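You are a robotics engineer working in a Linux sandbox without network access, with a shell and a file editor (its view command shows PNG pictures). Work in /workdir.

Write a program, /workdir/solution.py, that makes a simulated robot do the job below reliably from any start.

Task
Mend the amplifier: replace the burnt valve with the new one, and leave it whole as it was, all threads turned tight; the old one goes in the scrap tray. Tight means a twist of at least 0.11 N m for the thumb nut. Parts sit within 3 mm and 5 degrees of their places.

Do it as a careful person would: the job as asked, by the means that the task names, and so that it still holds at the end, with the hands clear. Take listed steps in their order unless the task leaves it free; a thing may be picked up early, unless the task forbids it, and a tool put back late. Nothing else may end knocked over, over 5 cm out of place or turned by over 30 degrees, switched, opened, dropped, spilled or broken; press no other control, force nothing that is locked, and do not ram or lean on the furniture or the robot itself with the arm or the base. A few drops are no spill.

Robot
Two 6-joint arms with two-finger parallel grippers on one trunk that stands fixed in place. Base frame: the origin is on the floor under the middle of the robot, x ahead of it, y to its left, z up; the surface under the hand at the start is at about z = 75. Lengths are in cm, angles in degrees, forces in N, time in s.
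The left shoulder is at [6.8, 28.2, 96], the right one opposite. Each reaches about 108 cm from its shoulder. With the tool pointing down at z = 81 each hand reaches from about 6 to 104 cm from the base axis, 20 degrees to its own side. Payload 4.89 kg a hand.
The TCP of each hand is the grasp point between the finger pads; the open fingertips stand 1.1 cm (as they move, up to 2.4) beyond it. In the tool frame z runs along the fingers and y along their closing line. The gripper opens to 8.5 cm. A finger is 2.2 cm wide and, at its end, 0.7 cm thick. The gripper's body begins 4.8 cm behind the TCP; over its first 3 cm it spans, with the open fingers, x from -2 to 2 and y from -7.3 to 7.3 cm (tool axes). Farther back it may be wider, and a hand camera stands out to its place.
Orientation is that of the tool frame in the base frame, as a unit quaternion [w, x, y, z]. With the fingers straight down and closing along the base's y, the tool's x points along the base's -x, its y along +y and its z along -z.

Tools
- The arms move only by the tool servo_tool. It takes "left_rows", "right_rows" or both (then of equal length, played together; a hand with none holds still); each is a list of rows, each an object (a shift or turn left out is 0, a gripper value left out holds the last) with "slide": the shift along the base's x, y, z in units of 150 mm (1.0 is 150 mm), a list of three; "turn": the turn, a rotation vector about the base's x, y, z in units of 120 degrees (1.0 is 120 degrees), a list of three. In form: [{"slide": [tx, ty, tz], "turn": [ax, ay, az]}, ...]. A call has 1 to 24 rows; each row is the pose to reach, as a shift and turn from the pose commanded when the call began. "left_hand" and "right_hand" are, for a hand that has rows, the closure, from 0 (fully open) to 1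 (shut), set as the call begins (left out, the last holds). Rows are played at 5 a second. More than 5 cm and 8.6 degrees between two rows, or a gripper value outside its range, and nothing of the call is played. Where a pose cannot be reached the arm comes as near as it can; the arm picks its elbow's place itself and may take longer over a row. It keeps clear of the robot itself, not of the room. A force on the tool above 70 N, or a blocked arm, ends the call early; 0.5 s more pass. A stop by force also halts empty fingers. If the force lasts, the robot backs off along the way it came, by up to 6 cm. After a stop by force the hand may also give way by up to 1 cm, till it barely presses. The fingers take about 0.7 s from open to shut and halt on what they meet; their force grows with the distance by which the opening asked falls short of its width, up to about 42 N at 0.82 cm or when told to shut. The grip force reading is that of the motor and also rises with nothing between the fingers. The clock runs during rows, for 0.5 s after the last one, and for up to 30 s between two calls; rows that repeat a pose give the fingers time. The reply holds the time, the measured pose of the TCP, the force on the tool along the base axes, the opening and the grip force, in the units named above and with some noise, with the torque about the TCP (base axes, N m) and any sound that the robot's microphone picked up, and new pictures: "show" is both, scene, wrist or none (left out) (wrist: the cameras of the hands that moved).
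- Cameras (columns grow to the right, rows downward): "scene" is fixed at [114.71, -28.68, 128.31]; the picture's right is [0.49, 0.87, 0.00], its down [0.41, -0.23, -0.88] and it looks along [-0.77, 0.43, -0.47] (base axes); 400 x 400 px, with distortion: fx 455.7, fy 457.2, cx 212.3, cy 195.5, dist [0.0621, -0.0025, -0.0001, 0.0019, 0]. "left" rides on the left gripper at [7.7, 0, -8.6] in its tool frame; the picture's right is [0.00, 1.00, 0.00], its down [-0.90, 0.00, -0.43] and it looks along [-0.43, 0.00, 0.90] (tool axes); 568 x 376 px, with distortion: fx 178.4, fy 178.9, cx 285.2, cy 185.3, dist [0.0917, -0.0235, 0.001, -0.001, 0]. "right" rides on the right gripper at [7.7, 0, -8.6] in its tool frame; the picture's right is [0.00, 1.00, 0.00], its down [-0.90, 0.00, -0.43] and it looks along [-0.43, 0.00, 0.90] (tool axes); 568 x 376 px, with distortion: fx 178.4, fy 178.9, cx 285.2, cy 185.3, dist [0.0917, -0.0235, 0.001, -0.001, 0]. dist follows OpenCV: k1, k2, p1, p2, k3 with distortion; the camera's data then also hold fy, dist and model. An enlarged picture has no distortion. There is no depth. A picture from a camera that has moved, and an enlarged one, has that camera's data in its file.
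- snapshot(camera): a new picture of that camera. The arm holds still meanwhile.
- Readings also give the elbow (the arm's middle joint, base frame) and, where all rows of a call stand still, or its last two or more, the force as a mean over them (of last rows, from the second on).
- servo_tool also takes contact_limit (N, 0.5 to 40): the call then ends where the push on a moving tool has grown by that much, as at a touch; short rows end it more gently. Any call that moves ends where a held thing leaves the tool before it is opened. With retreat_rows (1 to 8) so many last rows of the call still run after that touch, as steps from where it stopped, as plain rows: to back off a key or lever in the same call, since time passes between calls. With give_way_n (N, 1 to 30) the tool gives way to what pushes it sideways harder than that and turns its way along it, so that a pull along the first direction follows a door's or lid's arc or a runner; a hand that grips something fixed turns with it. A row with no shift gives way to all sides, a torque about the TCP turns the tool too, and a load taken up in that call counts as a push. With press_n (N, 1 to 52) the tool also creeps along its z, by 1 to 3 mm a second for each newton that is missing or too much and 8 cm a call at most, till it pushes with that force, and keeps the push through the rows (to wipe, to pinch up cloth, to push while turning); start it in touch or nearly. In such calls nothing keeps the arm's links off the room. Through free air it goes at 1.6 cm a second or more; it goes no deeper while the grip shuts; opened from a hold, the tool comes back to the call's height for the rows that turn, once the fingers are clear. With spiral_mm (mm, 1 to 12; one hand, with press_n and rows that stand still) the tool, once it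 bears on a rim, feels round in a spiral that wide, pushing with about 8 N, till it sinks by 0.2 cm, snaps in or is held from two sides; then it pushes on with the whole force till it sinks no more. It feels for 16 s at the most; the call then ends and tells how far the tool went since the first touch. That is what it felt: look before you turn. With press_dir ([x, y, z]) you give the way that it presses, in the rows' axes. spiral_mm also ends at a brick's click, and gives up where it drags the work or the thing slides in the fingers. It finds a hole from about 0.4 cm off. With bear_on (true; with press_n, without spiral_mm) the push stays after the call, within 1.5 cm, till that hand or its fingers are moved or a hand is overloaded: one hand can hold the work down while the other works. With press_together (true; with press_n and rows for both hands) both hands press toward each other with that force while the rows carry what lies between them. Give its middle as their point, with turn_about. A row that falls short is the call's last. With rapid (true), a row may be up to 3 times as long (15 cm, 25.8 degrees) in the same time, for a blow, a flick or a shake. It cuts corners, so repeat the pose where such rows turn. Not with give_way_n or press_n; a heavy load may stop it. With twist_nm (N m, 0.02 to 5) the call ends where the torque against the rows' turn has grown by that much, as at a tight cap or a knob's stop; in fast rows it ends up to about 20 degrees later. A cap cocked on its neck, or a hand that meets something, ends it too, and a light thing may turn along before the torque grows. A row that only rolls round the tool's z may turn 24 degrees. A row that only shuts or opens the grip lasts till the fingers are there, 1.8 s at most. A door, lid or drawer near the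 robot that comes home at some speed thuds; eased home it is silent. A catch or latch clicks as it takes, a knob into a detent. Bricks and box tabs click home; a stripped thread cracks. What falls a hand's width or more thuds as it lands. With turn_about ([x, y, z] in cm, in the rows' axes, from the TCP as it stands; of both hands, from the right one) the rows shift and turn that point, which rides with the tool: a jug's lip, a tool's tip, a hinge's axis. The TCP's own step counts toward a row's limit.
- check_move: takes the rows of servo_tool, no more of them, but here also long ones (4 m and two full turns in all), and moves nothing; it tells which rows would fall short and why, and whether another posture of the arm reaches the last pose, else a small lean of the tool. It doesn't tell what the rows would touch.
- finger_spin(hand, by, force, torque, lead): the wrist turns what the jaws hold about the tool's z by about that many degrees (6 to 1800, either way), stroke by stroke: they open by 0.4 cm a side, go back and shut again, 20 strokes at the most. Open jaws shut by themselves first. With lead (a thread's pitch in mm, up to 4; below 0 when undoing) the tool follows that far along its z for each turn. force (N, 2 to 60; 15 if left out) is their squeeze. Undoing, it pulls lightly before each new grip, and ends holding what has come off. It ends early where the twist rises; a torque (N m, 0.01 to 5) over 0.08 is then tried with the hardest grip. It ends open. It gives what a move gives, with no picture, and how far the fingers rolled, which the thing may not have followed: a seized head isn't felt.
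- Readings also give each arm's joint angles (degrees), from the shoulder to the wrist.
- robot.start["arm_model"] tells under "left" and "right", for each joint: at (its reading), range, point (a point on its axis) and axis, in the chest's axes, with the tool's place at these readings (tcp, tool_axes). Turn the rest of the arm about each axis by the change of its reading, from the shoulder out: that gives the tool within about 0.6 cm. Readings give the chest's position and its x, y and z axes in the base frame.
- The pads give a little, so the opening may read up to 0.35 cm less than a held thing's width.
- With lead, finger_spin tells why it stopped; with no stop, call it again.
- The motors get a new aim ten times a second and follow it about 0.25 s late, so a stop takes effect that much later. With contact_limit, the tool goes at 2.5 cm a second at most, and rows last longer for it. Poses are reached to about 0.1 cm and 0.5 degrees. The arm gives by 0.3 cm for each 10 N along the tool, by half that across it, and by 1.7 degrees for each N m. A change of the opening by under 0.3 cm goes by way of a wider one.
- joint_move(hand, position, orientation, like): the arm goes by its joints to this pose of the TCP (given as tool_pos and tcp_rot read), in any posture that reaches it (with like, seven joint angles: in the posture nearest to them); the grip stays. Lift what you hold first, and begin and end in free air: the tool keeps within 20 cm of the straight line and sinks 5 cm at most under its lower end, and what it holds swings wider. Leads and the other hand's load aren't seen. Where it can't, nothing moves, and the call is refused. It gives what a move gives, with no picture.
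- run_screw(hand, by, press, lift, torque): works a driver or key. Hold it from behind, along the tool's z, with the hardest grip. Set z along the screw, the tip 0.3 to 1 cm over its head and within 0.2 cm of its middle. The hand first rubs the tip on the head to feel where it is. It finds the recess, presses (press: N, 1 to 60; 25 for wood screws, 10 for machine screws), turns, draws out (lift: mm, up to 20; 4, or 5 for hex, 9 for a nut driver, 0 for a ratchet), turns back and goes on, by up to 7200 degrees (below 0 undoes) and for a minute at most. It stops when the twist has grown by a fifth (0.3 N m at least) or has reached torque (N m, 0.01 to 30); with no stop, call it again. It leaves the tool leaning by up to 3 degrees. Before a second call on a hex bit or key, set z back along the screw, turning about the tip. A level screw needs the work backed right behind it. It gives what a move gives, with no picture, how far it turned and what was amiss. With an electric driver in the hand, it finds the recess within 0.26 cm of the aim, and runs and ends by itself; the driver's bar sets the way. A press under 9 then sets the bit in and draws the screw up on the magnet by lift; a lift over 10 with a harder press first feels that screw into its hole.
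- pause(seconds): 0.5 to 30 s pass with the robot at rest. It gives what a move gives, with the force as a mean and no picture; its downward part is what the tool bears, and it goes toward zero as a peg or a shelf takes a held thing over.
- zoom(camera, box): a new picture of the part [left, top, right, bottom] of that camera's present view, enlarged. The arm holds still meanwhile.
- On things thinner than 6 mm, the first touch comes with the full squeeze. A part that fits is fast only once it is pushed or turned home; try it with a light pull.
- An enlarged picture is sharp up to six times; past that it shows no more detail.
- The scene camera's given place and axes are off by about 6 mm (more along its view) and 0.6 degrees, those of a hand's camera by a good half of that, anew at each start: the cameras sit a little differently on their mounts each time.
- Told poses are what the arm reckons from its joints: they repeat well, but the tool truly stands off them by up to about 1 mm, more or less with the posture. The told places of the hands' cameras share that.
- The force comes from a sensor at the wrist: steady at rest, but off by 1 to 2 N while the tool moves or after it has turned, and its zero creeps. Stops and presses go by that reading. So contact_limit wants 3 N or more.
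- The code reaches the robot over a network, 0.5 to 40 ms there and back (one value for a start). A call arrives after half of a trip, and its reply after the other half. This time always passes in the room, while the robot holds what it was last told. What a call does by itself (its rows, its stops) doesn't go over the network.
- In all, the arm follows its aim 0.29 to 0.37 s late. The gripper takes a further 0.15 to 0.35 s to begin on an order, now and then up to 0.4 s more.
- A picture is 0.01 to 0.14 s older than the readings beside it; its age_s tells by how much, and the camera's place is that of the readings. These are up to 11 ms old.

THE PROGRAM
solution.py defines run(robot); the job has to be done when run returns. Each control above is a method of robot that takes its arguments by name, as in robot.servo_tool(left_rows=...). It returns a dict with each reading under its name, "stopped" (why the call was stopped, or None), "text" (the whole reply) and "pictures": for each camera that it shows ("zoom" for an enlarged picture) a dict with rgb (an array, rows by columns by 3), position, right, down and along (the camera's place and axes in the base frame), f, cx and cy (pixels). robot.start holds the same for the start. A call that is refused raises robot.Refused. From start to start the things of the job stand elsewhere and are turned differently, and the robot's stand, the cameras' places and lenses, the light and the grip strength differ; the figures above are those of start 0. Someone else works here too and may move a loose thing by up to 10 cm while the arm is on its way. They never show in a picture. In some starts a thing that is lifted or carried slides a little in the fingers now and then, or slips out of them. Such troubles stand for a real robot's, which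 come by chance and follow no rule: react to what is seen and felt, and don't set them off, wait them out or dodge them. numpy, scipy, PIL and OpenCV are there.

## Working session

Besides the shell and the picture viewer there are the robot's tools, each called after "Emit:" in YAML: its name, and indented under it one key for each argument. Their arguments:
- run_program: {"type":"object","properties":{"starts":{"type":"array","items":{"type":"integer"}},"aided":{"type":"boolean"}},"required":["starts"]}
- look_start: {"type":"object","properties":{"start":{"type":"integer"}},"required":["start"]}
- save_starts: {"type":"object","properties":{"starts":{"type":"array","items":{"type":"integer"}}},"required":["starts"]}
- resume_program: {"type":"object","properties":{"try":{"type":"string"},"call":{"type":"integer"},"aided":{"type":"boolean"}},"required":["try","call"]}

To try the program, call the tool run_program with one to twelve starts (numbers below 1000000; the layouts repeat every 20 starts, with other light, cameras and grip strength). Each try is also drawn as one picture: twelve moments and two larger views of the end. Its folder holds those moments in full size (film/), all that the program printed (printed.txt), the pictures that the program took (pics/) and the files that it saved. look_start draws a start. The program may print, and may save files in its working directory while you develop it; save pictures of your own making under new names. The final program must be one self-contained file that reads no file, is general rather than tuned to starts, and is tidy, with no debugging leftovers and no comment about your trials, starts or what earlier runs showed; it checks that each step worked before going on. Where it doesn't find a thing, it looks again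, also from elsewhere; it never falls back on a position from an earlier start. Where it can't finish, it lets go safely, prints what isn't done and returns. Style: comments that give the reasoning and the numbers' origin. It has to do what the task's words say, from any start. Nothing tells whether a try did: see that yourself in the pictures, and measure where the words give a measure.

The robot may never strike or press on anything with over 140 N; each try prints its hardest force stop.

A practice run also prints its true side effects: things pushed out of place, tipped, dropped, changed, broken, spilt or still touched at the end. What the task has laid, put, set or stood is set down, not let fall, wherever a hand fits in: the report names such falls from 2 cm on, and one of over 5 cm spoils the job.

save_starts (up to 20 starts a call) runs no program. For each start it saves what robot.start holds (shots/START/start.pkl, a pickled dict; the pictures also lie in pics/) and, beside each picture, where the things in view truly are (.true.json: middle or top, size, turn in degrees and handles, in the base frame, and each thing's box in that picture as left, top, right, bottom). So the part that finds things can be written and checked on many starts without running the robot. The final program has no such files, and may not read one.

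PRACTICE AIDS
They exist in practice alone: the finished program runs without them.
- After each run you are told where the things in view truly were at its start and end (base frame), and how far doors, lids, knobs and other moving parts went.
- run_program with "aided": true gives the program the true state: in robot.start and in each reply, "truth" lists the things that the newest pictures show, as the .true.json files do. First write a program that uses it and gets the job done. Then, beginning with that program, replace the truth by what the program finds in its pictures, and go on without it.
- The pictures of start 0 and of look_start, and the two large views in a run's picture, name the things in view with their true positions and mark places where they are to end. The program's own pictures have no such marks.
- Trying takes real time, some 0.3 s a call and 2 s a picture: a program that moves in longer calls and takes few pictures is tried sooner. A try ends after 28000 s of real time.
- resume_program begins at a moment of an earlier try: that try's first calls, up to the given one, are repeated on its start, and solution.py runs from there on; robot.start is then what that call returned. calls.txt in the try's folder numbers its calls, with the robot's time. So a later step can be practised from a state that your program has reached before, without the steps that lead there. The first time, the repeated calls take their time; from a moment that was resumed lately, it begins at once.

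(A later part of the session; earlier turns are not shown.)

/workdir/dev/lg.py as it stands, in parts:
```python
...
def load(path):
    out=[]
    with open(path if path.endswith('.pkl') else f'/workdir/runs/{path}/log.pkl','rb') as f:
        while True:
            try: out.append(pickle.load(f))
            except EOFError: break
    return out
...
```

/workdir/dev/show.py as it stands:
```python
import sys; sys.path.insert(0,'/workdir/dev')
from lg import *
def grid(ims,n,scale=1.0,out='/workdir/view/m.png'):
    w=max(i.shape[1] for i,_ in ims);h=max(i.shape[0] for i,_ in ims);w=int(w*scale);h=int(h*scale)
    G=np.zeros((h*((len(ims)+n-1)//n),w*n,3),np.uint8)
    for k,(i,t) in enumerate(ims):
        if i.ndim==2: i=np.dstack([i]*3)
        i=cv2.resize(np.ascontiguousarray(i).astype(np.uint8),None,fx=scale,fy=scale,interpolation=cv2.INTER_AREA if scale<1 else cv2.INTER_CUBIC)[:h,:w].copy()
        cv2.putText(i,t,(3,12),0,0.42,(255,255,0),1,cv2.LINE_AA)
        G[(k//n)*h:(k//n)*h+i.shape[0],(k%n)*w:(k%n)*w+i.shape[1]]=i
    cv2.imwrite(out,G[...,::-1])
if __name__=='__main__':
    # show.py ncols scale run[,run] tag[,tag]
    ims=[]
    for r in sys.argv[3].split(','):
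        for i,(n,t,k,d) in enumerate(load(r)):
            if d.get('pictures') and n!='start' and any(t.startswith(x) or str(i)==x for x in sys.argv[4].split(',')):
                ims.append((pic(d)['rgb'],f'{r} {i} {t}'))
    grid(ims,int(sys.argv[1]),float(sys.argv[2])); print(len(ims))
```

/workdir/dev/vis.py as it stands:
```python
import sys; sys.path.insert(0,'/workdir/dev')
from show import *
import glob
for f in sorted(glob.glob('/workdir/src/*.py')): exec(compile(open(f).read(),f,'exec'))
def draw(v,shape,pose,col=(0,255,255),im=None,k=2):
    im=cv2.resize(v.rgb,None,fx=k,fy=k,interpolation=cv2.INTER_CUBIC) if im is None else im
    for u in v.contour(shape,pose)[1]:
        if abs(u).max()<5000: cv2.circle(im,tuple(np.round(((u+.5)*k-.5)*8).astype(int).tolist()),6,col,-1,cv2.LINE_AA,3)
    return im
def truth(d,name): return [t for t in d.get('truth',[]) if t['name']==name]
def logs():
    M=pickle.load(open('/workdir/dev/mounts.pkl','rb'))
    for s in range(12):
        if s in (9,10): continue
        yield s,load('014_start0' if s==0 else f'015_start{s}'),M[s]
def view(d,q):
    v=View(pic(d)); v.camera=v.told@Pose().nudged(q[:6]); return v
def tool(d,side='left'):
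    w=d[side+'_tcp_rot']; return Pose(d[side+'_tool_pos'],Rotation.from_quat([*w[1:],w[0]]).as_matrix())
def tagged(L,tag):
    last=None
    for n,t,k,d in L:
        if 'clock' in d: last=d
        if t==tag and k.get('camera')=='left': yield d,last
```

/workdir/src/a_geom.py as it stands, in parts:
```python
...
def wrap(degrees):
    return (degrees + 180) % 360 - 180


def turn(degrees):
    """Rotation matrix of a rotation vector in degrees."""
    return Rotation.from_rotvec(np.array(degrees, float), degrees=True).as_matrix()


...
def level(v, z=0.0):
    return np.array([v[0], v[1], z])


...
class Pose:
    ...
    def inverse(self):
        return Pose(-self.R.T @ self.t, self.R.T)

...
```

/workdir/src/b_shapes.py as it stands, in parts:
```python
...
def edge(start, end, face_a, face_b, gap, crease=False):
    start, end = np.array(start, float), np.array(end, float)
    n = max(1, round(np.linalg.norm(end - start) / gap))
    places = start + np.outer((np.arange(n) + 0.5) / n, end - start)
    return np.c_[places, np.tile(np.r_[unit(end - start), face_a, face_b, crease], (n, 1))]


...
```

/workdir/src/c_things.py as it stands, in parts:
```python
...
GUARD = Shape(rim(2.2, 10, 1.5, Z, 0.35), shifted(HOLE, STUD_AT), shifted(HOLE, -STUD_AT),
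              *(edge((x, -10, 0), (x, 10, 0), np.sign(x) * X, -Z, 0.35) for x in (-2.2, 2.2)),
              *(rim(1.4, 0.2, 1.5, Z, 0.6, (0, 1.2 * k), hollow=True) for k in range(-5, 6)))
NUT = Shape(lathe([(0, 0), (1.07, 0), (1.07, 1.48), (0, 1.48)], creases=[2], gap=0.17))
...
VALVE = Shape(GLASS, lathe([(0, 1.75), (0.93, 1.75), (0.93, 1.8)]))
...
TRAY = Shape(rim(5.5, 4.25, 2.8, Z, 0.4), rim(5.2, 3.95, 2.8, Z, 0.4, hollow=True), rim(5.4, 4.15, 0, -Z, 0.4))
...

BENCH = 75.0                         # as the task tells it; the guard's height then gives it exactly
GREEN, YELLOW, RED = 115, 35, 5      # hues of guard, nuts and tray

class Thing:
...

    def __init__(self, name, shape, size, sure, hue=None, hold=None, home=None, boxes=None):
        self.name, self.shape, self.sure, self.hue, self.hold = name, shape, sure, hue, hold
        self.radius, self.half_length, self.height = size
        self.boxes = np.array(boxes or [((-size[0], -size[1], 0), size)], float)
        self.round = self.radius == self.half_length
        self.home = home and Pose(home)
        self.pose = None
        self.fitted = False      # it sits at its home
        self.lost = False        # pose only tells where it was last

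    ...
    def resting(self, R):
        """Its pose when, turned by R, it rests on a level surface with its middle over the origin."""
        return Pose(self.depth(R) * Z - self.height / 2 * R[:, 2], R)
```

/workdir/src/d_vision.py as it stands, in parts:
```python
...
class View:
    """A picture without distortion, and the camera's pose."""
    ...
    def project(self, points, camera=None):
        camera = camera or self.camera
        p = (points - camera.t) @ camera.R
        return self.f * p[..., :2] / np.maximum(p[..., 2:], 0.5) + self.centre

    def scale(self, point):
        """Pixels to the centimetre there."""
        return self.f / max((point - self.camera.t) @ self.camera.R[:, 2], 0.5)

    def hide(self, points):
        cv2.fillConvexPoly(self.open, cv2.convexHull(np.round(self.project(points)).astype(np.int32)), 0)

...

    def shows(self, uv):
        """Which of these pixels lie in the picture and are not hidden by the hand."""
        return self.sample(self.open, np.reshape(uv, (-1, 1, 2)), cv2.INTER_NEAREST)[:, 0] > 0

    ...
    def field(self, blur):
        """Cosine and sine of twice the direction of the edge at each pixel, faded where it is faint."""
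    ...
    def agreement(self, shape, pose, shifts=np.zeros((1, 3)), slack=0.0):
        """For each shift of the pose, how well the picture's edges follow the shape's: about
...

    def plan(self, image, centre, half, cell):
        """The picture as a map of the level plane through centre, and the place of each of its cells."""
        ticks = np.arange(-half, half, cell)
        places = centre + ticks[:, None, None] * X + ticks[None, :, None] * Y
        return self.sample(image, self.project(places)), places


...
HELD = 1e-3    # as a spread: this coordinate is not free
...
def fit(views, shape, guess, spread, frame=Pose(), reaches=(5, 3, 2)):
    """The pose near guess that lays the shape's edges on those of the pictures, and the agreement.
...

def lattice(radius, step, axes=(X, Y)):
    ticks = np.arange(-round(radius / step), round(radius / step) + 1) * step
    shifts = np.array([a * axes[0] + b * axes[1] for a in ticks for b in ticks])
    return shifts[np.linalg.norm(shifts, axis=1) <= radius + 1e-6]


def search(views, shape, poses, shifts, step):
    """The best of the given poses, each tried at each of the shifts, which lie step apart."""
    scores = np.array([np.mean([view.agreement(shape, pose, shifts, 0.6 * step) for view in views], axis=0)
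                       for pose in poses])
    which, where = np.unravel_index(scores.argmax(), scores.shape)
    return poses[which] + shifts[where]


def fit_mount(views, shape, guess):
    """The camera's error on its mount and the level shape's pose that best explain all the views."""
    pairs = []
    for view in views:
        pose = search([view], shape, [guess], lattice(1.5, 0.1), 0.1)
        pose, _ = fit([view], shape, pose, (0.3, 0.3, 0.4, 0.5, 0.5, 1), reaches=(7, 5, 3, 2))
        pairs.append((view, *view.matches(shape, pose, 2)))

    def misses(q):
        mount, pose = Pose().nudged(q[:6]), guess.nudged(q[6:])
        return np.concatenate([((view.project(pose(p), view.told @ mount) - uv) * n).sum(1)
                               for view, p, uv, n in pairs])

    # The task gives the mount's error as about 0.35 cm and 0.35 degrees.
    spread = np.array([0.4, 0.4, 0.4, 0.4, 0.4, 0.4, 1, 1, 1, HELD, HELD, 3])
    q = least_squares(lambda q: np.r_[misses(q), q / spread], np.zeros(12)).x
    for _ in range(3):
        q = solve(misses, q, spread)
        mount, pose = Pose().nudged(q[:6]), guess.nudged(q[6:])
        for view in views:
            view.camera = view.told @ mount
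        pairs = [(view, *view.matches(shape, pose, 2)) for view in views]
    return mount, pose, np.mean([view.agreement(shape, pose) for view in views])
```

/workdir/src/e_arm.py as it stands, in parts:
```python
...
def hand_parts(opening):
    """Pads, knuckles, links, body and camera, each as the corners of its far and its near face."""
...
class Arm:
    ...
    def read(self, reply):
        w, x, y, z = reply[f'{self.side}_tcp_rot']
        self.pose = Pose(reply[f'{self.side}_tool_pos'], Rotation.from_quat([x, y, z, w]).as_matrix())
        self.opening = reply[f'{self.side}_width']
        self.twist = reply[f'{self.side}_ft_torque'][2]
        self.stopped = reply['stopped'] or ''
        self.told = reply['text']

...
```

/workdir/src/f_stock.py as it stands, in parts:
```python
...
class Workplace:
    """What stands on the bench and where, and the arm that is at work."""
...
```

Emit:
run_program:
  starts: [0,2]
  aided: true

```text
start 0: the program ran to its end; ended at 83 s after 64 calls; force stops 0; side effects: none; picture: runs/016_start0/film.png
truly, at the start (base frame, cm): valve guard middle [61.0, 13.0, 87.2], turned -90.0 degrees; new valve middle [58.7, 28.5, 77.8], turned -166.0 degrees; power valve middle [61.0, 17.4, 83.1], turned -90.0 degrees; power valve middle [61.0, 8.6, 83.1], turned -90.0 degrees; screening can middle [61.0, 13.0, 82.7], turned -90.0 degrees; thumb nut middle [61.0, 21.5, 88.7], turned -90.0 degrees; thumb nut middle [61.0, 4.5, 88.7], turned -90.0 degrees; burnt valve middle [61.0, 13.0, 82.2], turned -90.0 degrees; scrap top [65.0, -7.0, 75.4], turned -90.0 degrees; valve holder middle [65.0, 30.0, 76.2], turned -90.0 degrees; scrap tray middle [65.0, -7.0, 76.4], turned -90.0 degrees; amplifier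 middle [64.0, 13.0, 81.9], turned -90.0 degrees; marker middle [75.8, 34.9, 75.7], turned -86.0 degrees; charger switch middle [80.7, 28.6, 78.0], turned to -12.0 degrees (shut -12.0, open 12.0); drive middle [81.8, 44.0, 80.8], turned -90.0 degrees; guitar pick middle [76.9, -6.9, 75.1], turned -90.0 degrees
truly, at the end (base frame, cm): valve guard middle [61.0, 13.0, 87.2], turned -90.0 degrees; new valve middle [58.7, 28.5, 77.8], turned -166.0 degrees; power valve middle [61.0, 17.4, 83.1], turned -90.0 degrees; power valve middle [61.0, 8.6, 83.1], turned -90.0 degrees; screening can middle [61.0, 13.0, 82.7], turned -90.0 degrees; thumb nut middle [61.0, 21.5, 88.7], turned -90.0 degrees; thumb nut middle [61.0, 4.5, 88.7], turned -90.0 degrees; burnt valve middle [61.0, 13.0, 82.2], turned -90.0 degrees; scrap top [65.0, -7.0, 75.4], turned -90.0 degrees; scrap tray middle [65.0, -7.0, 76.4], turned -90.0 degrees; guitar pick middle [76.9, -6.9, 75.1], turned -90.0 degrees; tin lid middle [80.0, 1.0, 77.8], turned -90.0 degrees; pick tin middle [80.0, 1.0, 76.5], turned -90.0 degrees; amplifier middle [64.0, 13.0, 81.9], turned -90.0 degrees; battery middle [85.1, 10.1, 75.7], turned -66.0 degrees; battery middle [80.0, 15.0, 75.7], turned -104.0 degrees
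truly, parts that move: charger switch turns from -12 (shut) to 12 (open) degrees: -12 at the start, -12 to -12 on the way, -12 at the end; second spring contact slides from 0 (shut) to 4 (open) mm: -0 at the start, -0 to -0 on the way, -0 at the end; first spring contact slides from 0 (shut) to 4 (open) mm: -0 at the start, -0 to -0 on the way, -0 at the end; copy button slides from 0 (shut) to 2 (open) mm: -0 at the start, -0 to -0 on the way, -0 at the end
cal [0.039 0.001 0.006] -0.08 [ 0.12  0.06  0.27  0.02 -0.09  0.05]

start 2: the program ran to its end; ended at 83 s after 64 calls; force stops 0; side effects: none; picture: runs/016_start2/film.png
truly, at the start (base frame, cm): valve guard middle [76.0, 8.0, 87.2], turned -90.0 degrees; new valve middle [69.0, 26.0, 77.8], turned -72.0 degrees; power valve middle [76.0, 12.4, 83.1], turned -90.0 degrees; power valve middle [76.0, 3.6, 83.1], turned -90.0 degrees; screening can middle [76.0, 8.0, 82.7], turned -90.0 degrees; thumb nut middle [76.0, 16.5, 88.7], turned -90.0 degrees; thumb nut middle [76.0, -0.5, 88.7], turned -90.0 degrees; burnt valve middle [76.0, 8.0, 82.2], turned -90.0 degrees; scrap top [80.0, -12.0, 75.4], turned -90.0 degrees; valve holder middle [80.0, 25.0, 76.2], turned -90.0 degrees; scrap tray middle [80.0, -12.0, 76.4], turned -90.0 degrees; amplifier middle [79.0, 8.0, 81.9], turned -90.0 degrees; marker middle [90.8, 29.8, 75.7], turned -86.0 degrees
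truly, at the end (base frame, cm): valve guard middle [76.0, 8.0, 87.2], turned -90.0 degrees; new valve middle [69.0, 26.0, 77.8], turned -72.0 degrees; power valve middle [76.0, 12.4, 83.1], turned -90.0 degrees; power valve middle [76.0, 3.6, 83.1], turned -90.0 degrees; screening can middle [76.0, 8.0, 82.7], turned -90.0 degrees; thumb nut middle [76.0, 16.5, 88.7], turned -90.0 degrees; thumb nut middle [76.0, -0.5, 88.7], turned -90.0 degrees; burnt valve middle [76.0, 8.0, 82.2], turned -90.0 degrees; scrap top [80.0, -12.0, 75.4], turned -90.0 degrees; scrap tray middle [80.0, -12.0, 76.4], turned -90.0 degrees; amplifier middle [79.0, 8.0, 81.9], turned -90.0 degrees; guitar pick middle [91.9, -11.9, 75.1], turned -90.0 degrees; tin lid middle [95.0, -4.0, 77.8], turned -90.0 degrees; pick tin middle [95.0, -4.0, 76.5], turned -90.0 degrees; guitar pick middle [96.3, -16.5, 75.1], turned -40.0 degrees; guitar pick middle [100.9, -12.2, 75.1], turned 10.0 degrees
truly, parts that move: charger switch turns from -12 (shut) to 12 (open) degrees: -12 at the start, -12 to -12 on the way, -12 at the end; second spring contact slides from 0 (shut) to 4 (open) mm: -0 at the start, -0 to -0 on the way, -0 at the end; first spring contact slides from 0 (shut) to 4 (open) mm: -0 at the start, -0 to -0 on the way, -0 at the end; copy button slides from 0 (shut) to 2 (open) mm: -0 at the start, -0 to -0 on the way, -0 at the end
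cal [ 0.006 -0.056 -0.022] -0.09 [ 0.1  -0.02  0.4   0.31 -0.06 -0.33]
```

```bash
cd /workdir/dev && python show.py 6 0.55 016_start2 first,cal,survey,valve,tray
```

```text
24
```

View /workdir/view/m.png

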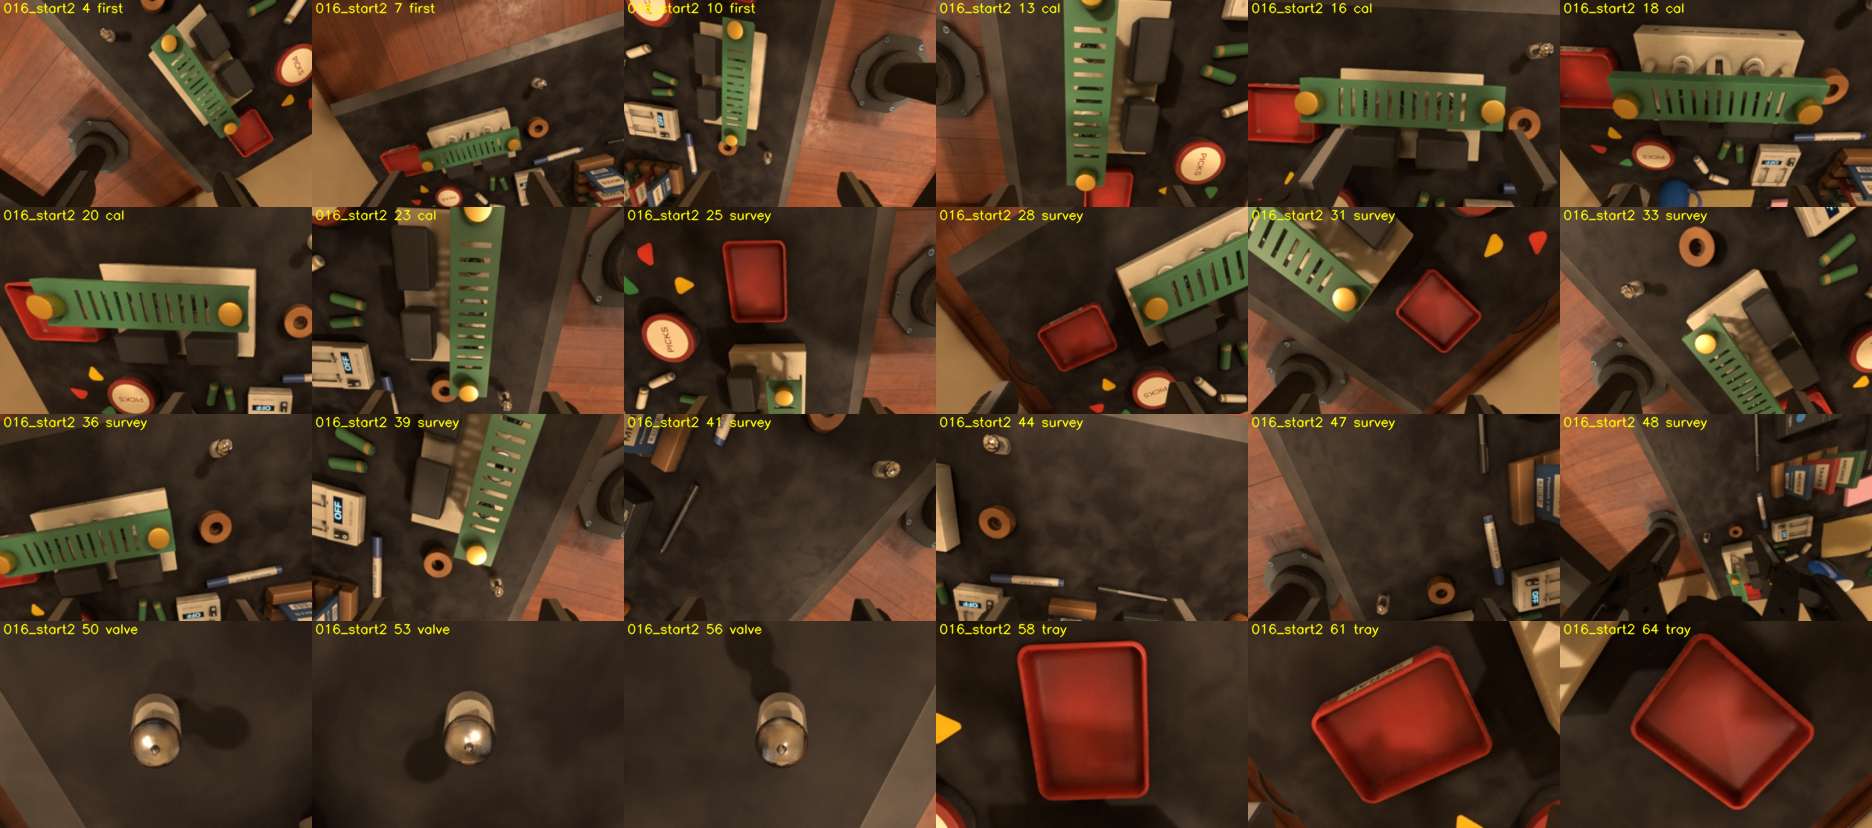

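```bash
cd /workdir && python - <<'E'
p='/workdir/src/d_vision.py'; s=open(p).read()
a=s.index('    def plan(');b=s.index('FAINT = ')
s=s[:a]+'''    def tinted(self, hue, points, blur):
        """The share of the picture round each point (blur cm wide) that has this hue."""
        hsv = cv2.cvtColor(self.smooth, cv2.COLOR_RGB2HSV)
        alike = (abs(wrap(hsv[..., 0] - hue)) < 30) & (hsv[..., 1] > 0.25)
        soft = cv2.GaussianBlur(np.float32(alike * self.open), (0, 0), blur * self.scale(points.mean(0)))
        return self.pick(soft, points)

    def bare(self, tone):
        """Where the picture shows the bench, whose tone is given: its colour, no brighter, no edge."""
        off = cv2.GaussianBlur(self.tone, (0, 0), 1.5) - tone
        light = off.mean(2)
        colour = np.linalg.norm(off - light[..., None], axis=2)
        edges = np.linalg.norm(self.field(1.5), axis=2)
        alike = (colour < 0.13) & (light < 0.45) & (light > -0.8) & (edges < 0.45) & (self.open > 0)
        return cv2.erode(np.uint8(alike), np.ones((5, 5), np.uint8), borderValue=0)


'''+s[b:]
s=s.replace('''    def shows(self, uv):''','''    def pick(self, image, points):
        """The image's values at the pixels of these points, 0 outside."""
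        column, row = np.round(self.project(points)).astype(int).T
        inside = (column >= 0) & (column < image.shape[1]) & (row >= 0) & (row < image.shape[0])
        return (image[row * inside, column * inside].T * inside).T

    def shows(self, uv):''')
s+='''def scan(views, thing, places, stances, step, keep=6):
    """The likeliest poses of the thing, resting on one of the places in one of the stances."""
    if thing.hue is not None:
        middles = places + thing.height / 2 * Z
        places = places[np.max([view.tinted(thing.hue, middles, 0.5) for view in views], axis=0) > 0.3]
    # The outline changes with the line of sight, so it is worked out anew for each tile of 6 cm.
    tiles = np.round(places[:, 0] / 6) * 1000 + np.round(places[:, 1] / 6)
    found = []
    for tile in np.unique(tiles):
        spots = places[tiles == tile]
        centre = spots.mean(0)
        near = [view for view in views if view.pick(view.open, spots).any()]
        best = (0, None)
        for stance in stances if near else ():
            pose = thing.resting(stance) + centre
            scores = [view.agreement(thing.shape, pose, spots - centre, 0.6 * step) for view in near]
            scores = np.sort(scores, axis=0)[-3:].sum(0) / 3
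            if scores.max() > best[0]:
                best = scores.max(), pose + spots[scores.argmax()] - centre
        found.append(best)
    return [pose for score, pose in sorted(found, key=lambda pair: -pair[0])[:keep] if score > thing.sure / 3]


def carve(views, places):
    """The points up to 7 cm over the places that no picture shows to be empty. A point is empty
    if the bare bench is seen through it. What lies beyond the bench's edge counts as taken."""
    points = np.concatenate([places + height * Z for height in (0.3, 1.5, 3, 5, 7)])
    taken = np.ones(len(points), bool)
    tones = np.concatenate([view.pick(view.tone, places)[view.pick(view.open, places) > 0] for view in views])
    for view in views:
        taken &= view.pick(view.bare(np.median(tones, axis=0)), points) == 0
    return points[np.cumprod(taken.reshape(5, -1), axis=0).ravel() > 0]


'''
s=s.replace('pose + spots[scores.argmax()] - centre','pose + (spots[scores.argmax()] - centre)')
open(p,'w').write(s)
E
cat > dev/t10.py <<'E'
from vis import *
import time
class Rb: pass
def getviews(L,tag,mount,A):
    out=[]
    for d,last in tagged(L,tag):
        if 'zoom' not in d['pictures']: continue
        A.read(last); v=View(pic(d),mount)
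        for part in hand_parts(A.opening)[:-2]: v.hide(A.pose(part.reshape(-1,3)))
        out.append(v)
    return out
if __name__=='__main__':
  ims=[]
  for run in sys.argv[1:]:
    L=load(run); r=Rb(); r.start=pickle.load(open('/workdir/shots/0/start.pkl','rb')); W=Workplace(r); A=W.arms[0]
    T={t['name']:np.array(t.get('centre',t.get('top'))) for n,_,k,d in L for t in d.get('truth',[])}
    c=T['valve guard']; t0=time.time()
    V=getviews(L,'first',None,A)
    ps=scan(V,W.guard,lattice(28,.5)+[68,10,86.5],[turn(y*Z) for y in range(-90,90,5)],.5)
    print('guard',[(np.round(p.t-c,1)[:2].tolist(),round(p.yaw)) for p in ps],round(time.time()-t0,1))
    m,g,a=fit_mount(getviews(L,'cal',None,A),GUARD,ps[0]); print(np.round(g.t-c,2),g.yaw,a)
    V=getviews(L,'survey',m,A); t0=time.time()
    pl=lattice(45,.3); pl=pl[abs(pl[:,0])<18]+[c[0]+2,c[1]+8,75]
    ps=scan(V,W.valve,pl,[np.eye(3)],.3); print('valve',[(np.round(p.t-T['new valve'],1)[:2].tolist(),np.round(np.sort([v.agreement(VALVE,p,slack=.18)[0] for v in V])[-3:].mean(),2).item()) for p in ps],round(time.time()-t0,1))
    VV=getviews(L,'valve',m,A); p,a=fit(VV,VALVE,search(VV,VALVE,[ps[0]],lattice(.6,.06),.06),[.2,.2,.2,2,2,HELD]); print(np.round(p.t-T['new valve'],2),round(p.tilt,1),a)
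    t0=time.time(); pl2=lattice(45,.5); pl2=pl2[abs(pl2[:,0])<18]+[c[0]+2,c[1]+8,75]
    ps=scan(V,W.tray,pl2,[turn(y*Z) for y in range(-90,90,10)],.5); print('tray',[(np.round(p.t-T['scrap tray'],1)[:2].tolist(),round(p.yaw)) for p in ps],round(time.time()-t0,1))
    VV=getviews(L,'tray',m,A); p,a=fit(VV,TRAY,search(VV,TRAY,[ps[0]],lattice(.6,.06),.06),[.2,.2,.2,2,2,5]); print(np.round(p.t-T['scrap tray'],2),round(p.yaw,1),a)
    ims.append((draw(VV[1],TRAY,p,k=1),''))
    t0=time.time(); pts=carve(V,pl2); print('carve',len(pts),round(time.time()-t0,1))
    im=np.zeros((376,568),np.uint8)
    for q in pts: 
        x,y=int((q[1]-c[1]+38)*6),int((q[0]-c[0]+20)*6); im[y:y+3,x:x+3]=70+(q[2]-75)*25
    ims.append((im,run))
    tone=np.median(np.concatenate([v.pick(v.tone,pl2)[v.pick(v.open,pl2)>0] for v in V]),axis=0)
    for k in (4,): ims.append((np.where(V[k].bare(tone)[...,None],V[k].rgb*[1,1,0]+[0,0,120],V[k].rgb),''))
  grid(ims,3,1)
E
cd dev && python t10.py 016_start0 016_start2
```

```text
guard [([0.0, 0.0], 0), ([0.0, 2.5], 0), ([0.0, -5.5], 0), ([-1.0, 8.0], 5), ([17.5, 5.0], -10)] 0.8
[ 0.04  0.   -0.69] -0.08789912137265037 0.720986334571094
valve [([0.1, 0.0], 0.75), ([6.1, 1.5], 0.58), ([10.6, -6.3], 0.44), ([19.9, -13.2], 0.42), ([0.1, -6.3], 0.4), ([6.1, -16.5], 0.44)] 1.2
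[ 0.09 -0.04 -2.79] 0.4 0.7816879475764896
tray [([0.0, 0.0], -90), ([1.5, 25.0], -90), ([0.5, 14.0], 0), ([0.0, 4.0], -90), ([15.5, 42.5], 0), ([8.0, 0.0], -90)] 9.1
[ 0.05 -0.04 -1.43] -90.0 0.8062730818517384
carve 19792 0.2
guard [([0.0, 0.5], 0), ([0.0, -5.0], 0), ([0.0, 1.0], 0), ([0.0, 7.5], 0), ([-1.0, -8.0], -10), ([-1.0, 10.0], 10)] 0.9
[ 0.01 -0.06 -0.72] -0.0858356149342439 0.7026100725407367
valve [([0.0, -0.1], 0.75), ([11.1, -1.0], 0.59), ([-0.3, -0.1], 0.56), ([24.6, -15.7], 0.41), ([15.3, -8.8], 0.4), ([4.5, -27.1], 0.35)] 1.3
[-0.02  0.   -2.85] 0.1 0.817247571594408
tray [([0.0, 0.0], -90), ([1.0, 0.0], -90), ([-12.0, 16.5], -90), ([1.5, 24.5], -90), ([-12.0, 15.0], -90), ([0.5, 3.5], -90)] 9.5
[ 0.   -0.05 -1.46] -90.1 0.8095361007067968
carve 18446 0.1
```

View /workdir/view/m.png

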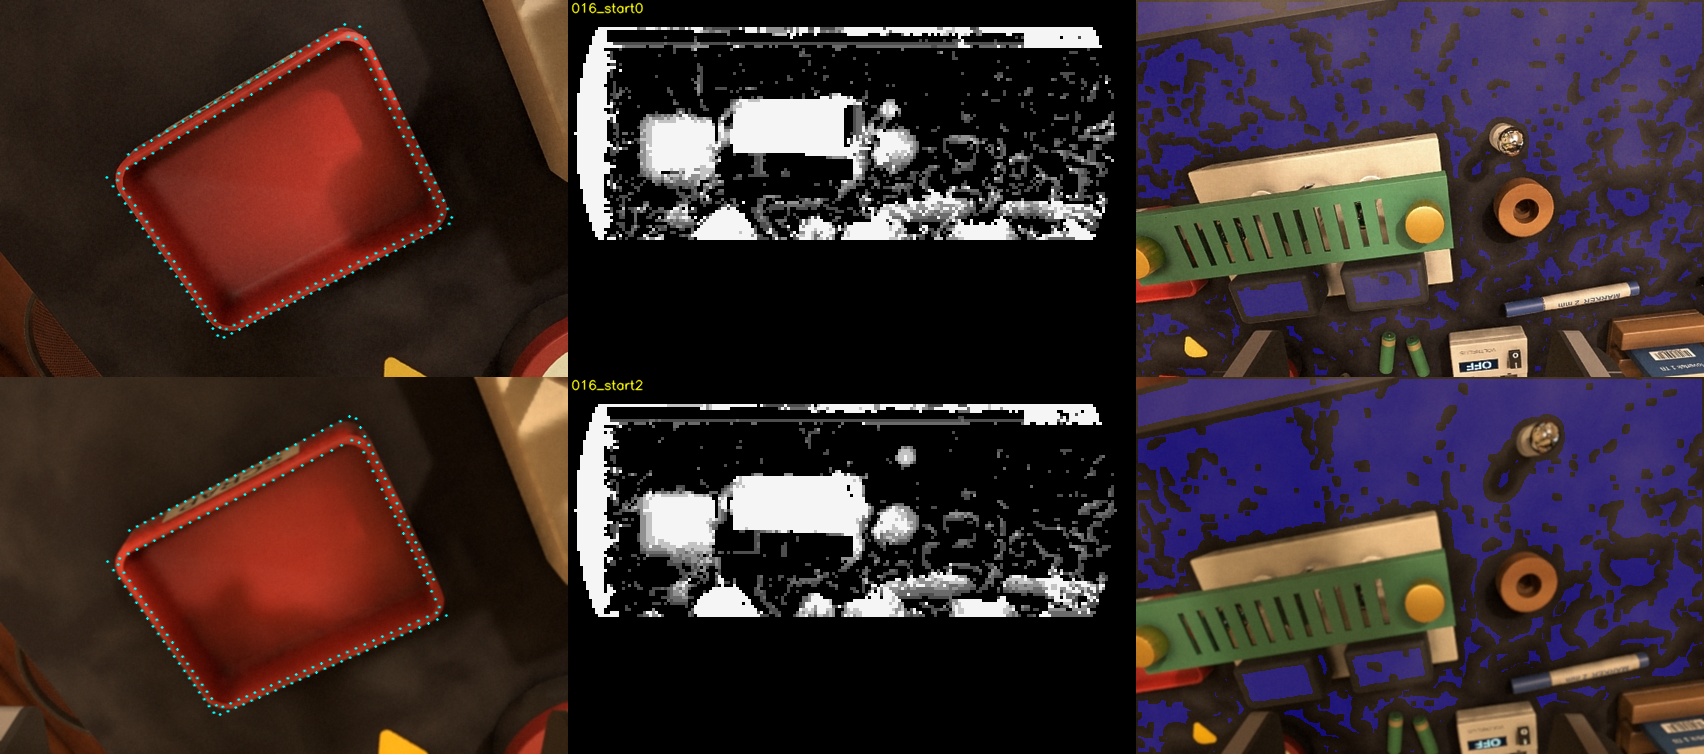

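```bash
cd /workdir && sed -i 's/(edges < 0.45)/(edges < 0.8)/' src/d_vision.py && cat > dev/t11.py <<'E'
from vis import *
ims=[]
for s in range(12):
    L=load(f'013_start{s}'); T={}
    for n,_,k,d in L:
        for t in d.get('truth',[]): T[t['name']]=np.array(t.get('centre',t.get('top')))
    d=[d for n,t,k,d in L if t=='over0z'][0]; v=View(pic(d)); c=T['valve guard']
    pl=lattice(45,.5); pl=pl[abs(pl[:,0])<18]+[c[0]+2,c[1]+8,75]
    tone=np.median(v.pick(v.tone,pl)[v.pick(v.open,pl)>0],axis=0)
    ims.append((np.where(v.bare(tone)[...,None],v.rgb*[1,1,0]+[0,0,120],v.rgb),str(s)))
    hsv=cv2.cvtColor(v.smooth,cv2.COLOR_RGB2HSV)
    f=lambda p: np.round(v.pick(hsv,np.array([p]))[0],2).tolist()
    g=lambda x:'%4.0f %.2f %.2f |'%tuple(x)
    print(s,'guard',g(f(c+[1.8,0,.8])),'nut',g(f(c+[0,8.5,2.3])),g(f(c+[0,-8.5,2.3])),'tray',g(f(T['scrap tray']-[0,0,1])),'bench',g(f(level(c,75)+[-7,-3,0])),'chassis',g(f(level(c,79.2)+[-2.5,7,0])))
grid(ims,4,.7)
E
cd dev; python t11.py
```

```text
0 guard   96 0.41 1.16 | nut   38 0.67 2.38 |   35 0.79 2.28 | tray   35 0.79 2.28 | bench   23 0.36 0.68 | chassis   47 0.21 2.42 |
1 guard   94 0.42 1.08 | nut   36 0.76 2.42 |   35 0.80 2.34 | tray   35 0.79 2.36 | bench   25 0.43 0.49 | chassis   36 0.31 2.53 |
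2 guard   89 0.46 1.17 | nut   36 0.79 2.54 |   35 0.82 2.54 | tray   35 0.82 2.54 | bench   27 0.48 0.53 | chassis   50 0.32 2.54 |
3 guard   88 0.43 1.34 | nut   41 0.64 2.55 |   35 0.80 2.54 | tray   35 0.79 2.54 | bench   22 0.42 0.85 | chassis   57 0.20 2.54 |
4 guard   96 0.41 1.18 | nut   39 0.74 2.54 |   35 0.80 2.49 | tray    9 0.77 1.85 | bench   24 0.33 0.72 | chassis   57 0.22 2.54 |
5 guard   90 0.45 1.09 | nut   38 0.66 2.35 |   35 0.79 2.27 | tray   35 0.79 2.27 | bench   26 0.41 0.66 | chassis   45 0.25 2.37 |
6 guard   94 0.40 0.97 | nut   36 0.77 2.23 |   35 0.82 2.06 | tray    7 0.81 1.68 | bench   25 0.35 0.59 | chassis   37 0.31 2.41 |
7 guard   97 0.40 1.55 | nut   35 0.79 2.53 |   35 0.81 2.55 | tray   36 0.80 2.55 | bench   26 0.44 0.57 | chassis   32 0.46 2.25 |
8 guard   93 0.43 1.24 | nut   35 0.74 2.43 |   35 0.76 2.45 | tray   35 0.75 2.48 | bench   24 0.44 0.54 | chassis   33 0.38 2.38 |
9 guard   33 0.56 0.43 | nut   34 0.81 2.37 |   34 0.79 2.44 | tray   97 0.42 1.62 | bench   25 0.46 0.57 | chassis   32 0.48 2.06 |
10 guard   92 0.42 0.90 | nut   35 0.77 2.16 |   34 0.82 2.03 | tray    6 0.81 1.81 | bench   24 0.40 0.52 | chassis   34 0.32 2.32 |
11 guard   85 0.41 1.18 | nut   41 0.60 2.55 |   35 0.74 2.54 | tray    6 0.80 2.51 | bench   23 0.42 0.67 | chassis   51 0.19 2.55 |
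```

View /workdir/view/m.png

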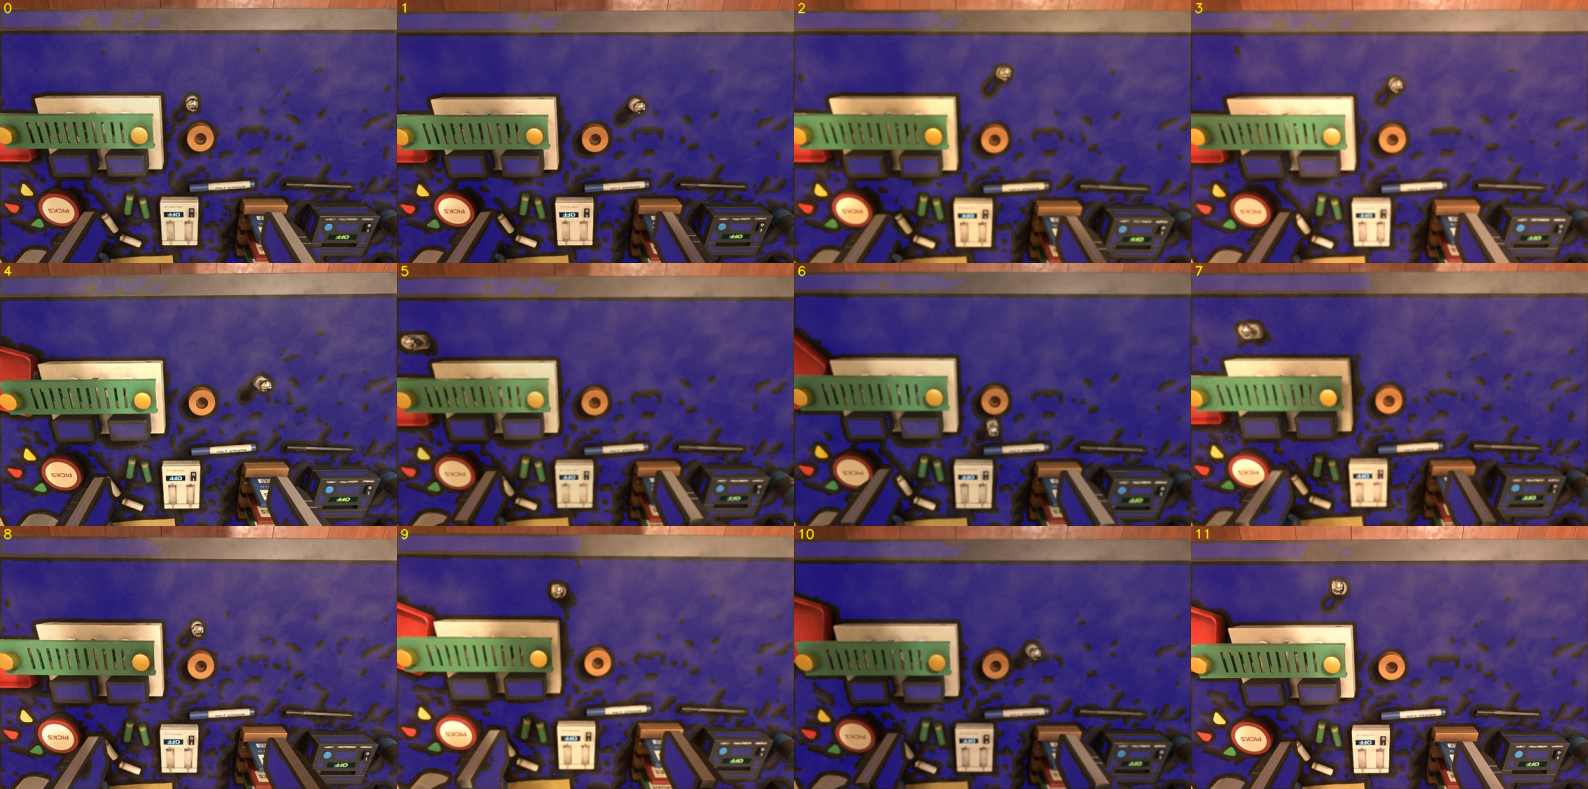

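```bash
cd /workdir && python - <<'E'
p='/workdir/src/d_vision.py'; s=open(p).read()
s=s.replace('(edges < 0.8)','(edges < 0.85)')
s=s.replace('''    def tinted(self, hue, points, blur):
        """The share of the picture round each point (blur cm wide) that has this hue."""
        hsv = cv2.cvtColor(self.smooth, cv2.COLOR_RGB2HSV)
        alike = (abs(wrap(hsv[..., 0] - hue)) < 30) & (hsv[..., 1] > 0.25)
        soft = cv2.GaussianBlur(np.float32(alike * self.open), (0, 0), blur * self.scale(points.mean(0)))
''','''    def tinted(self, tint, points):
        """The share of the picture within half a centimetre of each point that has this tint."""
        hue, saturation, _ = cv2.split(cv2.cvtColor(self.smooth, cv2.COLOR_RGB2HSV))
        alike = (wrap(hue) > tint[0]) & (wrap(hue) < tint[1]) & (saturation > tint[2])
        soft = cv2.GaussianBlur(np.float32(alike * self.open), (0, 0), min(0.5 * self.scale(points.mean(0)), 9))
''').replace('view.tinted(thing.hue, middles, 0.5)','view.tinted(thing.tint, middles)').replace('if thing.hue is not None:','if thing.tint:')
a=s.index('def lattice(');b=s.index('def search(')
s=s[:a]+'''def lattice(radius, step, axes=(X, Y)):
    ticks = np.arange(-round(radius / step), round(radius / step) + 1) * step
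    shifts = np.array(list(itertools.product(ticks, repeat=len(axes)))) @ np.array(axes)
    return shifts[np.linalg.norm(shifts, axis=1) <= radius + 1e-6]


'''+s[b:]
s=s.replace('''def fit_mount(''','''def climb(views, thing, pose, shifts, turns):
    """Brings a rough pose near enough for a fit, by ever smaller steps along and about the given axes."""
    for step in (0.3, 0.3, 0.15, 0.15, 0.15, 0.07, 0.07):
        swing, middle = math.degrees(step / thing.extent), thing.middle(pose)
        turned = [Pose(middle, turn(way * swing * axis)) @ (pose + -middle) for axis in turns for way in (-1, 1)]
        pose = search(views, thing.shape, [pose, *turned], lattice(2 * step, step, shifts), step)
    return pose


def fit_mount(''')
open(p,'w').write(s)
p='/workdir/src/c_things.py'; s=open(p).read()
s=s.replace('''GREEN, YELLOW, RED = 115, 35, 5      # hues of guard, nuts and tray''','''# Tints as lowest hue, highest hue and least saturation. Guard, nuts and tray show hues of about
# 95, 37 and 7 degrees; the mat, at 25, is told from the last two by its saturation of under 0.5.
GREEN, YELLOW, RED = (65, 160, 0.2), (28, 65, 0.5), (-20, 17, 0.55)''').replace('hue=None','tint=None').replace('self.hue','self.tint').replace('sure, hue, hold','sure, tint, hold')
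s=s.replace('''        self.round =''','''        self.extent = math.hypot(max(size[:2]), self.height / 2)
        self.round =''')
s=s.replace("BENCH = 75.0                         #","BENCH = 75.0   #")
open(p,'w').write(s)
E
cat > dev/t7.py <<'E'
from vis import *
class Rb: pass
r=Rb(); r.start=pickle.load(open('/workdir/shots/0/start.pkl','rb')); W=Workplace(r); A=W.arms[0]
ims=[]
FLIP=np.diag([-1.,1,-1]); np.set_printoptions(suppress=True,linewidth=200)
for name,th,tags,h,nom in [('thumb nut',W.nuts[0],['held nut0','held2 nut0','held2 nut1','gripped2 nut0'],1.5,2.6),('screening can',W.can,['held can','held can2'],7,7),('new valve',W.valve,['held new','new over socket'],5.7,5.35),('burnt valve',W.burnt,['held burnt'],5.7,5.35),('valve guard',W.guard,['held guard','held guard2'],1.5,2.2)]:
  sh=th.shape
  for tag in tags:
    E=[]
    for s,L,q in logs():
        for d,last in tagged(L,tag):
            T=tool(last); v=view(d,q)
            for part in hand_parts(last['left_width'])[:-2]: v.hide(T(part.reshape(-1,3)))
            t=min(truth(d,name),key=lambda t:np.linalg.norm(np.array(t['centre'])-T.t),default=None)
            if t is None or np.linalg.norm(np.array(t['centre'])-T.t)>5: continue
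            foot=T.inverse()(np.array(t['centre'])-h/2*Z+q[6:9])
            g=Pose([0,0,nom],FLIP@(turn([0,0,90]) if sh is GUARD else np.eye(3)))
            p=search([v],sh,[T@g],lattice(1,.03,[T.R[:,2]]),.05)
            p1,a1=fit([v],sh,T.inverse()@p,[HELD/10,.05,.3,HELD,HELD,HELD],T)
            p=climb([v],th,p,T.R.T[[0,2]],[T.R[:,1]])
            p2,a2=fit([v],sh,T.inverse()@p,[.2,.05,.2,.5,2,.5],T)
            e=np.r_[p1.t-foot,a1,(p2.t-foot)[[0,2]],math.degrees(p2.R[0,2]),a2-a1]; E.append(e)
            if sh is NUT and s in (2,4,7): ims.append((draw(v,sh,T@p1)[100:650,250:900],f'{s} {tag} {np.round(e[:4],2)}'))
    E=np.array(E); print(tag,len(E),'mean',np.round(E.mean(0),2),'max',np.round(abs(E).max(0),2),'min a',E[:,3].min().round(2))
grid(ims[:12],4,.6)
E
cd dev; python t7.py
```

```text
held nut0 10 mean [-0.01 -0.    0.02  0.71 -0.95  0.55 12.97 -0.12] max [ 0.1   0.07  0.16  0.77  1.81  1.45 39.12  0.46] min a 0.64
held2 nut0 9 mean [ 0.03  0.   -0.04  0.69 -1.03  0.64 19.48 -0.13] max [ 0.19  0.04  0.24  0.81  1.78  1.05 40.76  0.41] min a 0.51
held2 nut1 9 mean [ 0.03 -0.   -0.08  0.61 -0.63  0.29 14.19  0.06] max [ 0.2   0.09  0.4   0.75  1.93  0.97 39.78  0.32] min a 0.42
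gripped2 nut0 9 mean [ 0.01  0.02  0.01  0.78 -1.05  0.7  21.13 -0.21] max [ 0.14  0.08  0.19  0.89  1.86  1.28 36.53  0.5 ] min a 0.59
held can 10 mean [ 0.03  0.   -0.01  0.82  0.02  0.02 -0.09  0.02] max [0.12 0.05 0.11 0.86 0.05 0.06 0.55 0.04] min a 0.75
held can2 10 mean [ 0.01  0.03 -0.01  0.8   0.03 -0.   -0.27  0.04] max [0.13 0.08 0.15 0.87 0.07 0.06 0.92 0.14] min a 0.68
held new 10 mean [ 0.01  0.02 -0.06  0.58 -0.83  0.06  8.72 -0.06] max [ 0.14  0.09  0.3   0.64  1.06  0.58 15.1   0.12] min a 0.55
new over socket 10 mean [ 0.02  0.02 -0.04  0.63 -1.    0.29  8.76 -0.01] max [0.11 0.08 0.28 0.69 1.04 0.37 8.99 0.08] min a 0.55
held burnt 6 mean [ 0.05  0.01 -0.09  0.78 -0.09  0.16 -0.16  0.02] max [0.14 0.05 0.2  0.84 0.28 0.6  2.14 0.13] min a 0.68
held guard 10 mean [ 0.03  0.   -0.01  0.72 -0.01  0.03 -0.03  0.02] max [0.12 0.05 0.1  0.78 0.04 0.07 0.57 0.09] min a 0.66
held guard2 8 mean [-0.   -0.02  0.02  0.78  0.01  0.02 -0.1   0.05] max [0.15 0.05 0.18 0.85 0.09 0.07 0.39 0.25] min a 0.57
```

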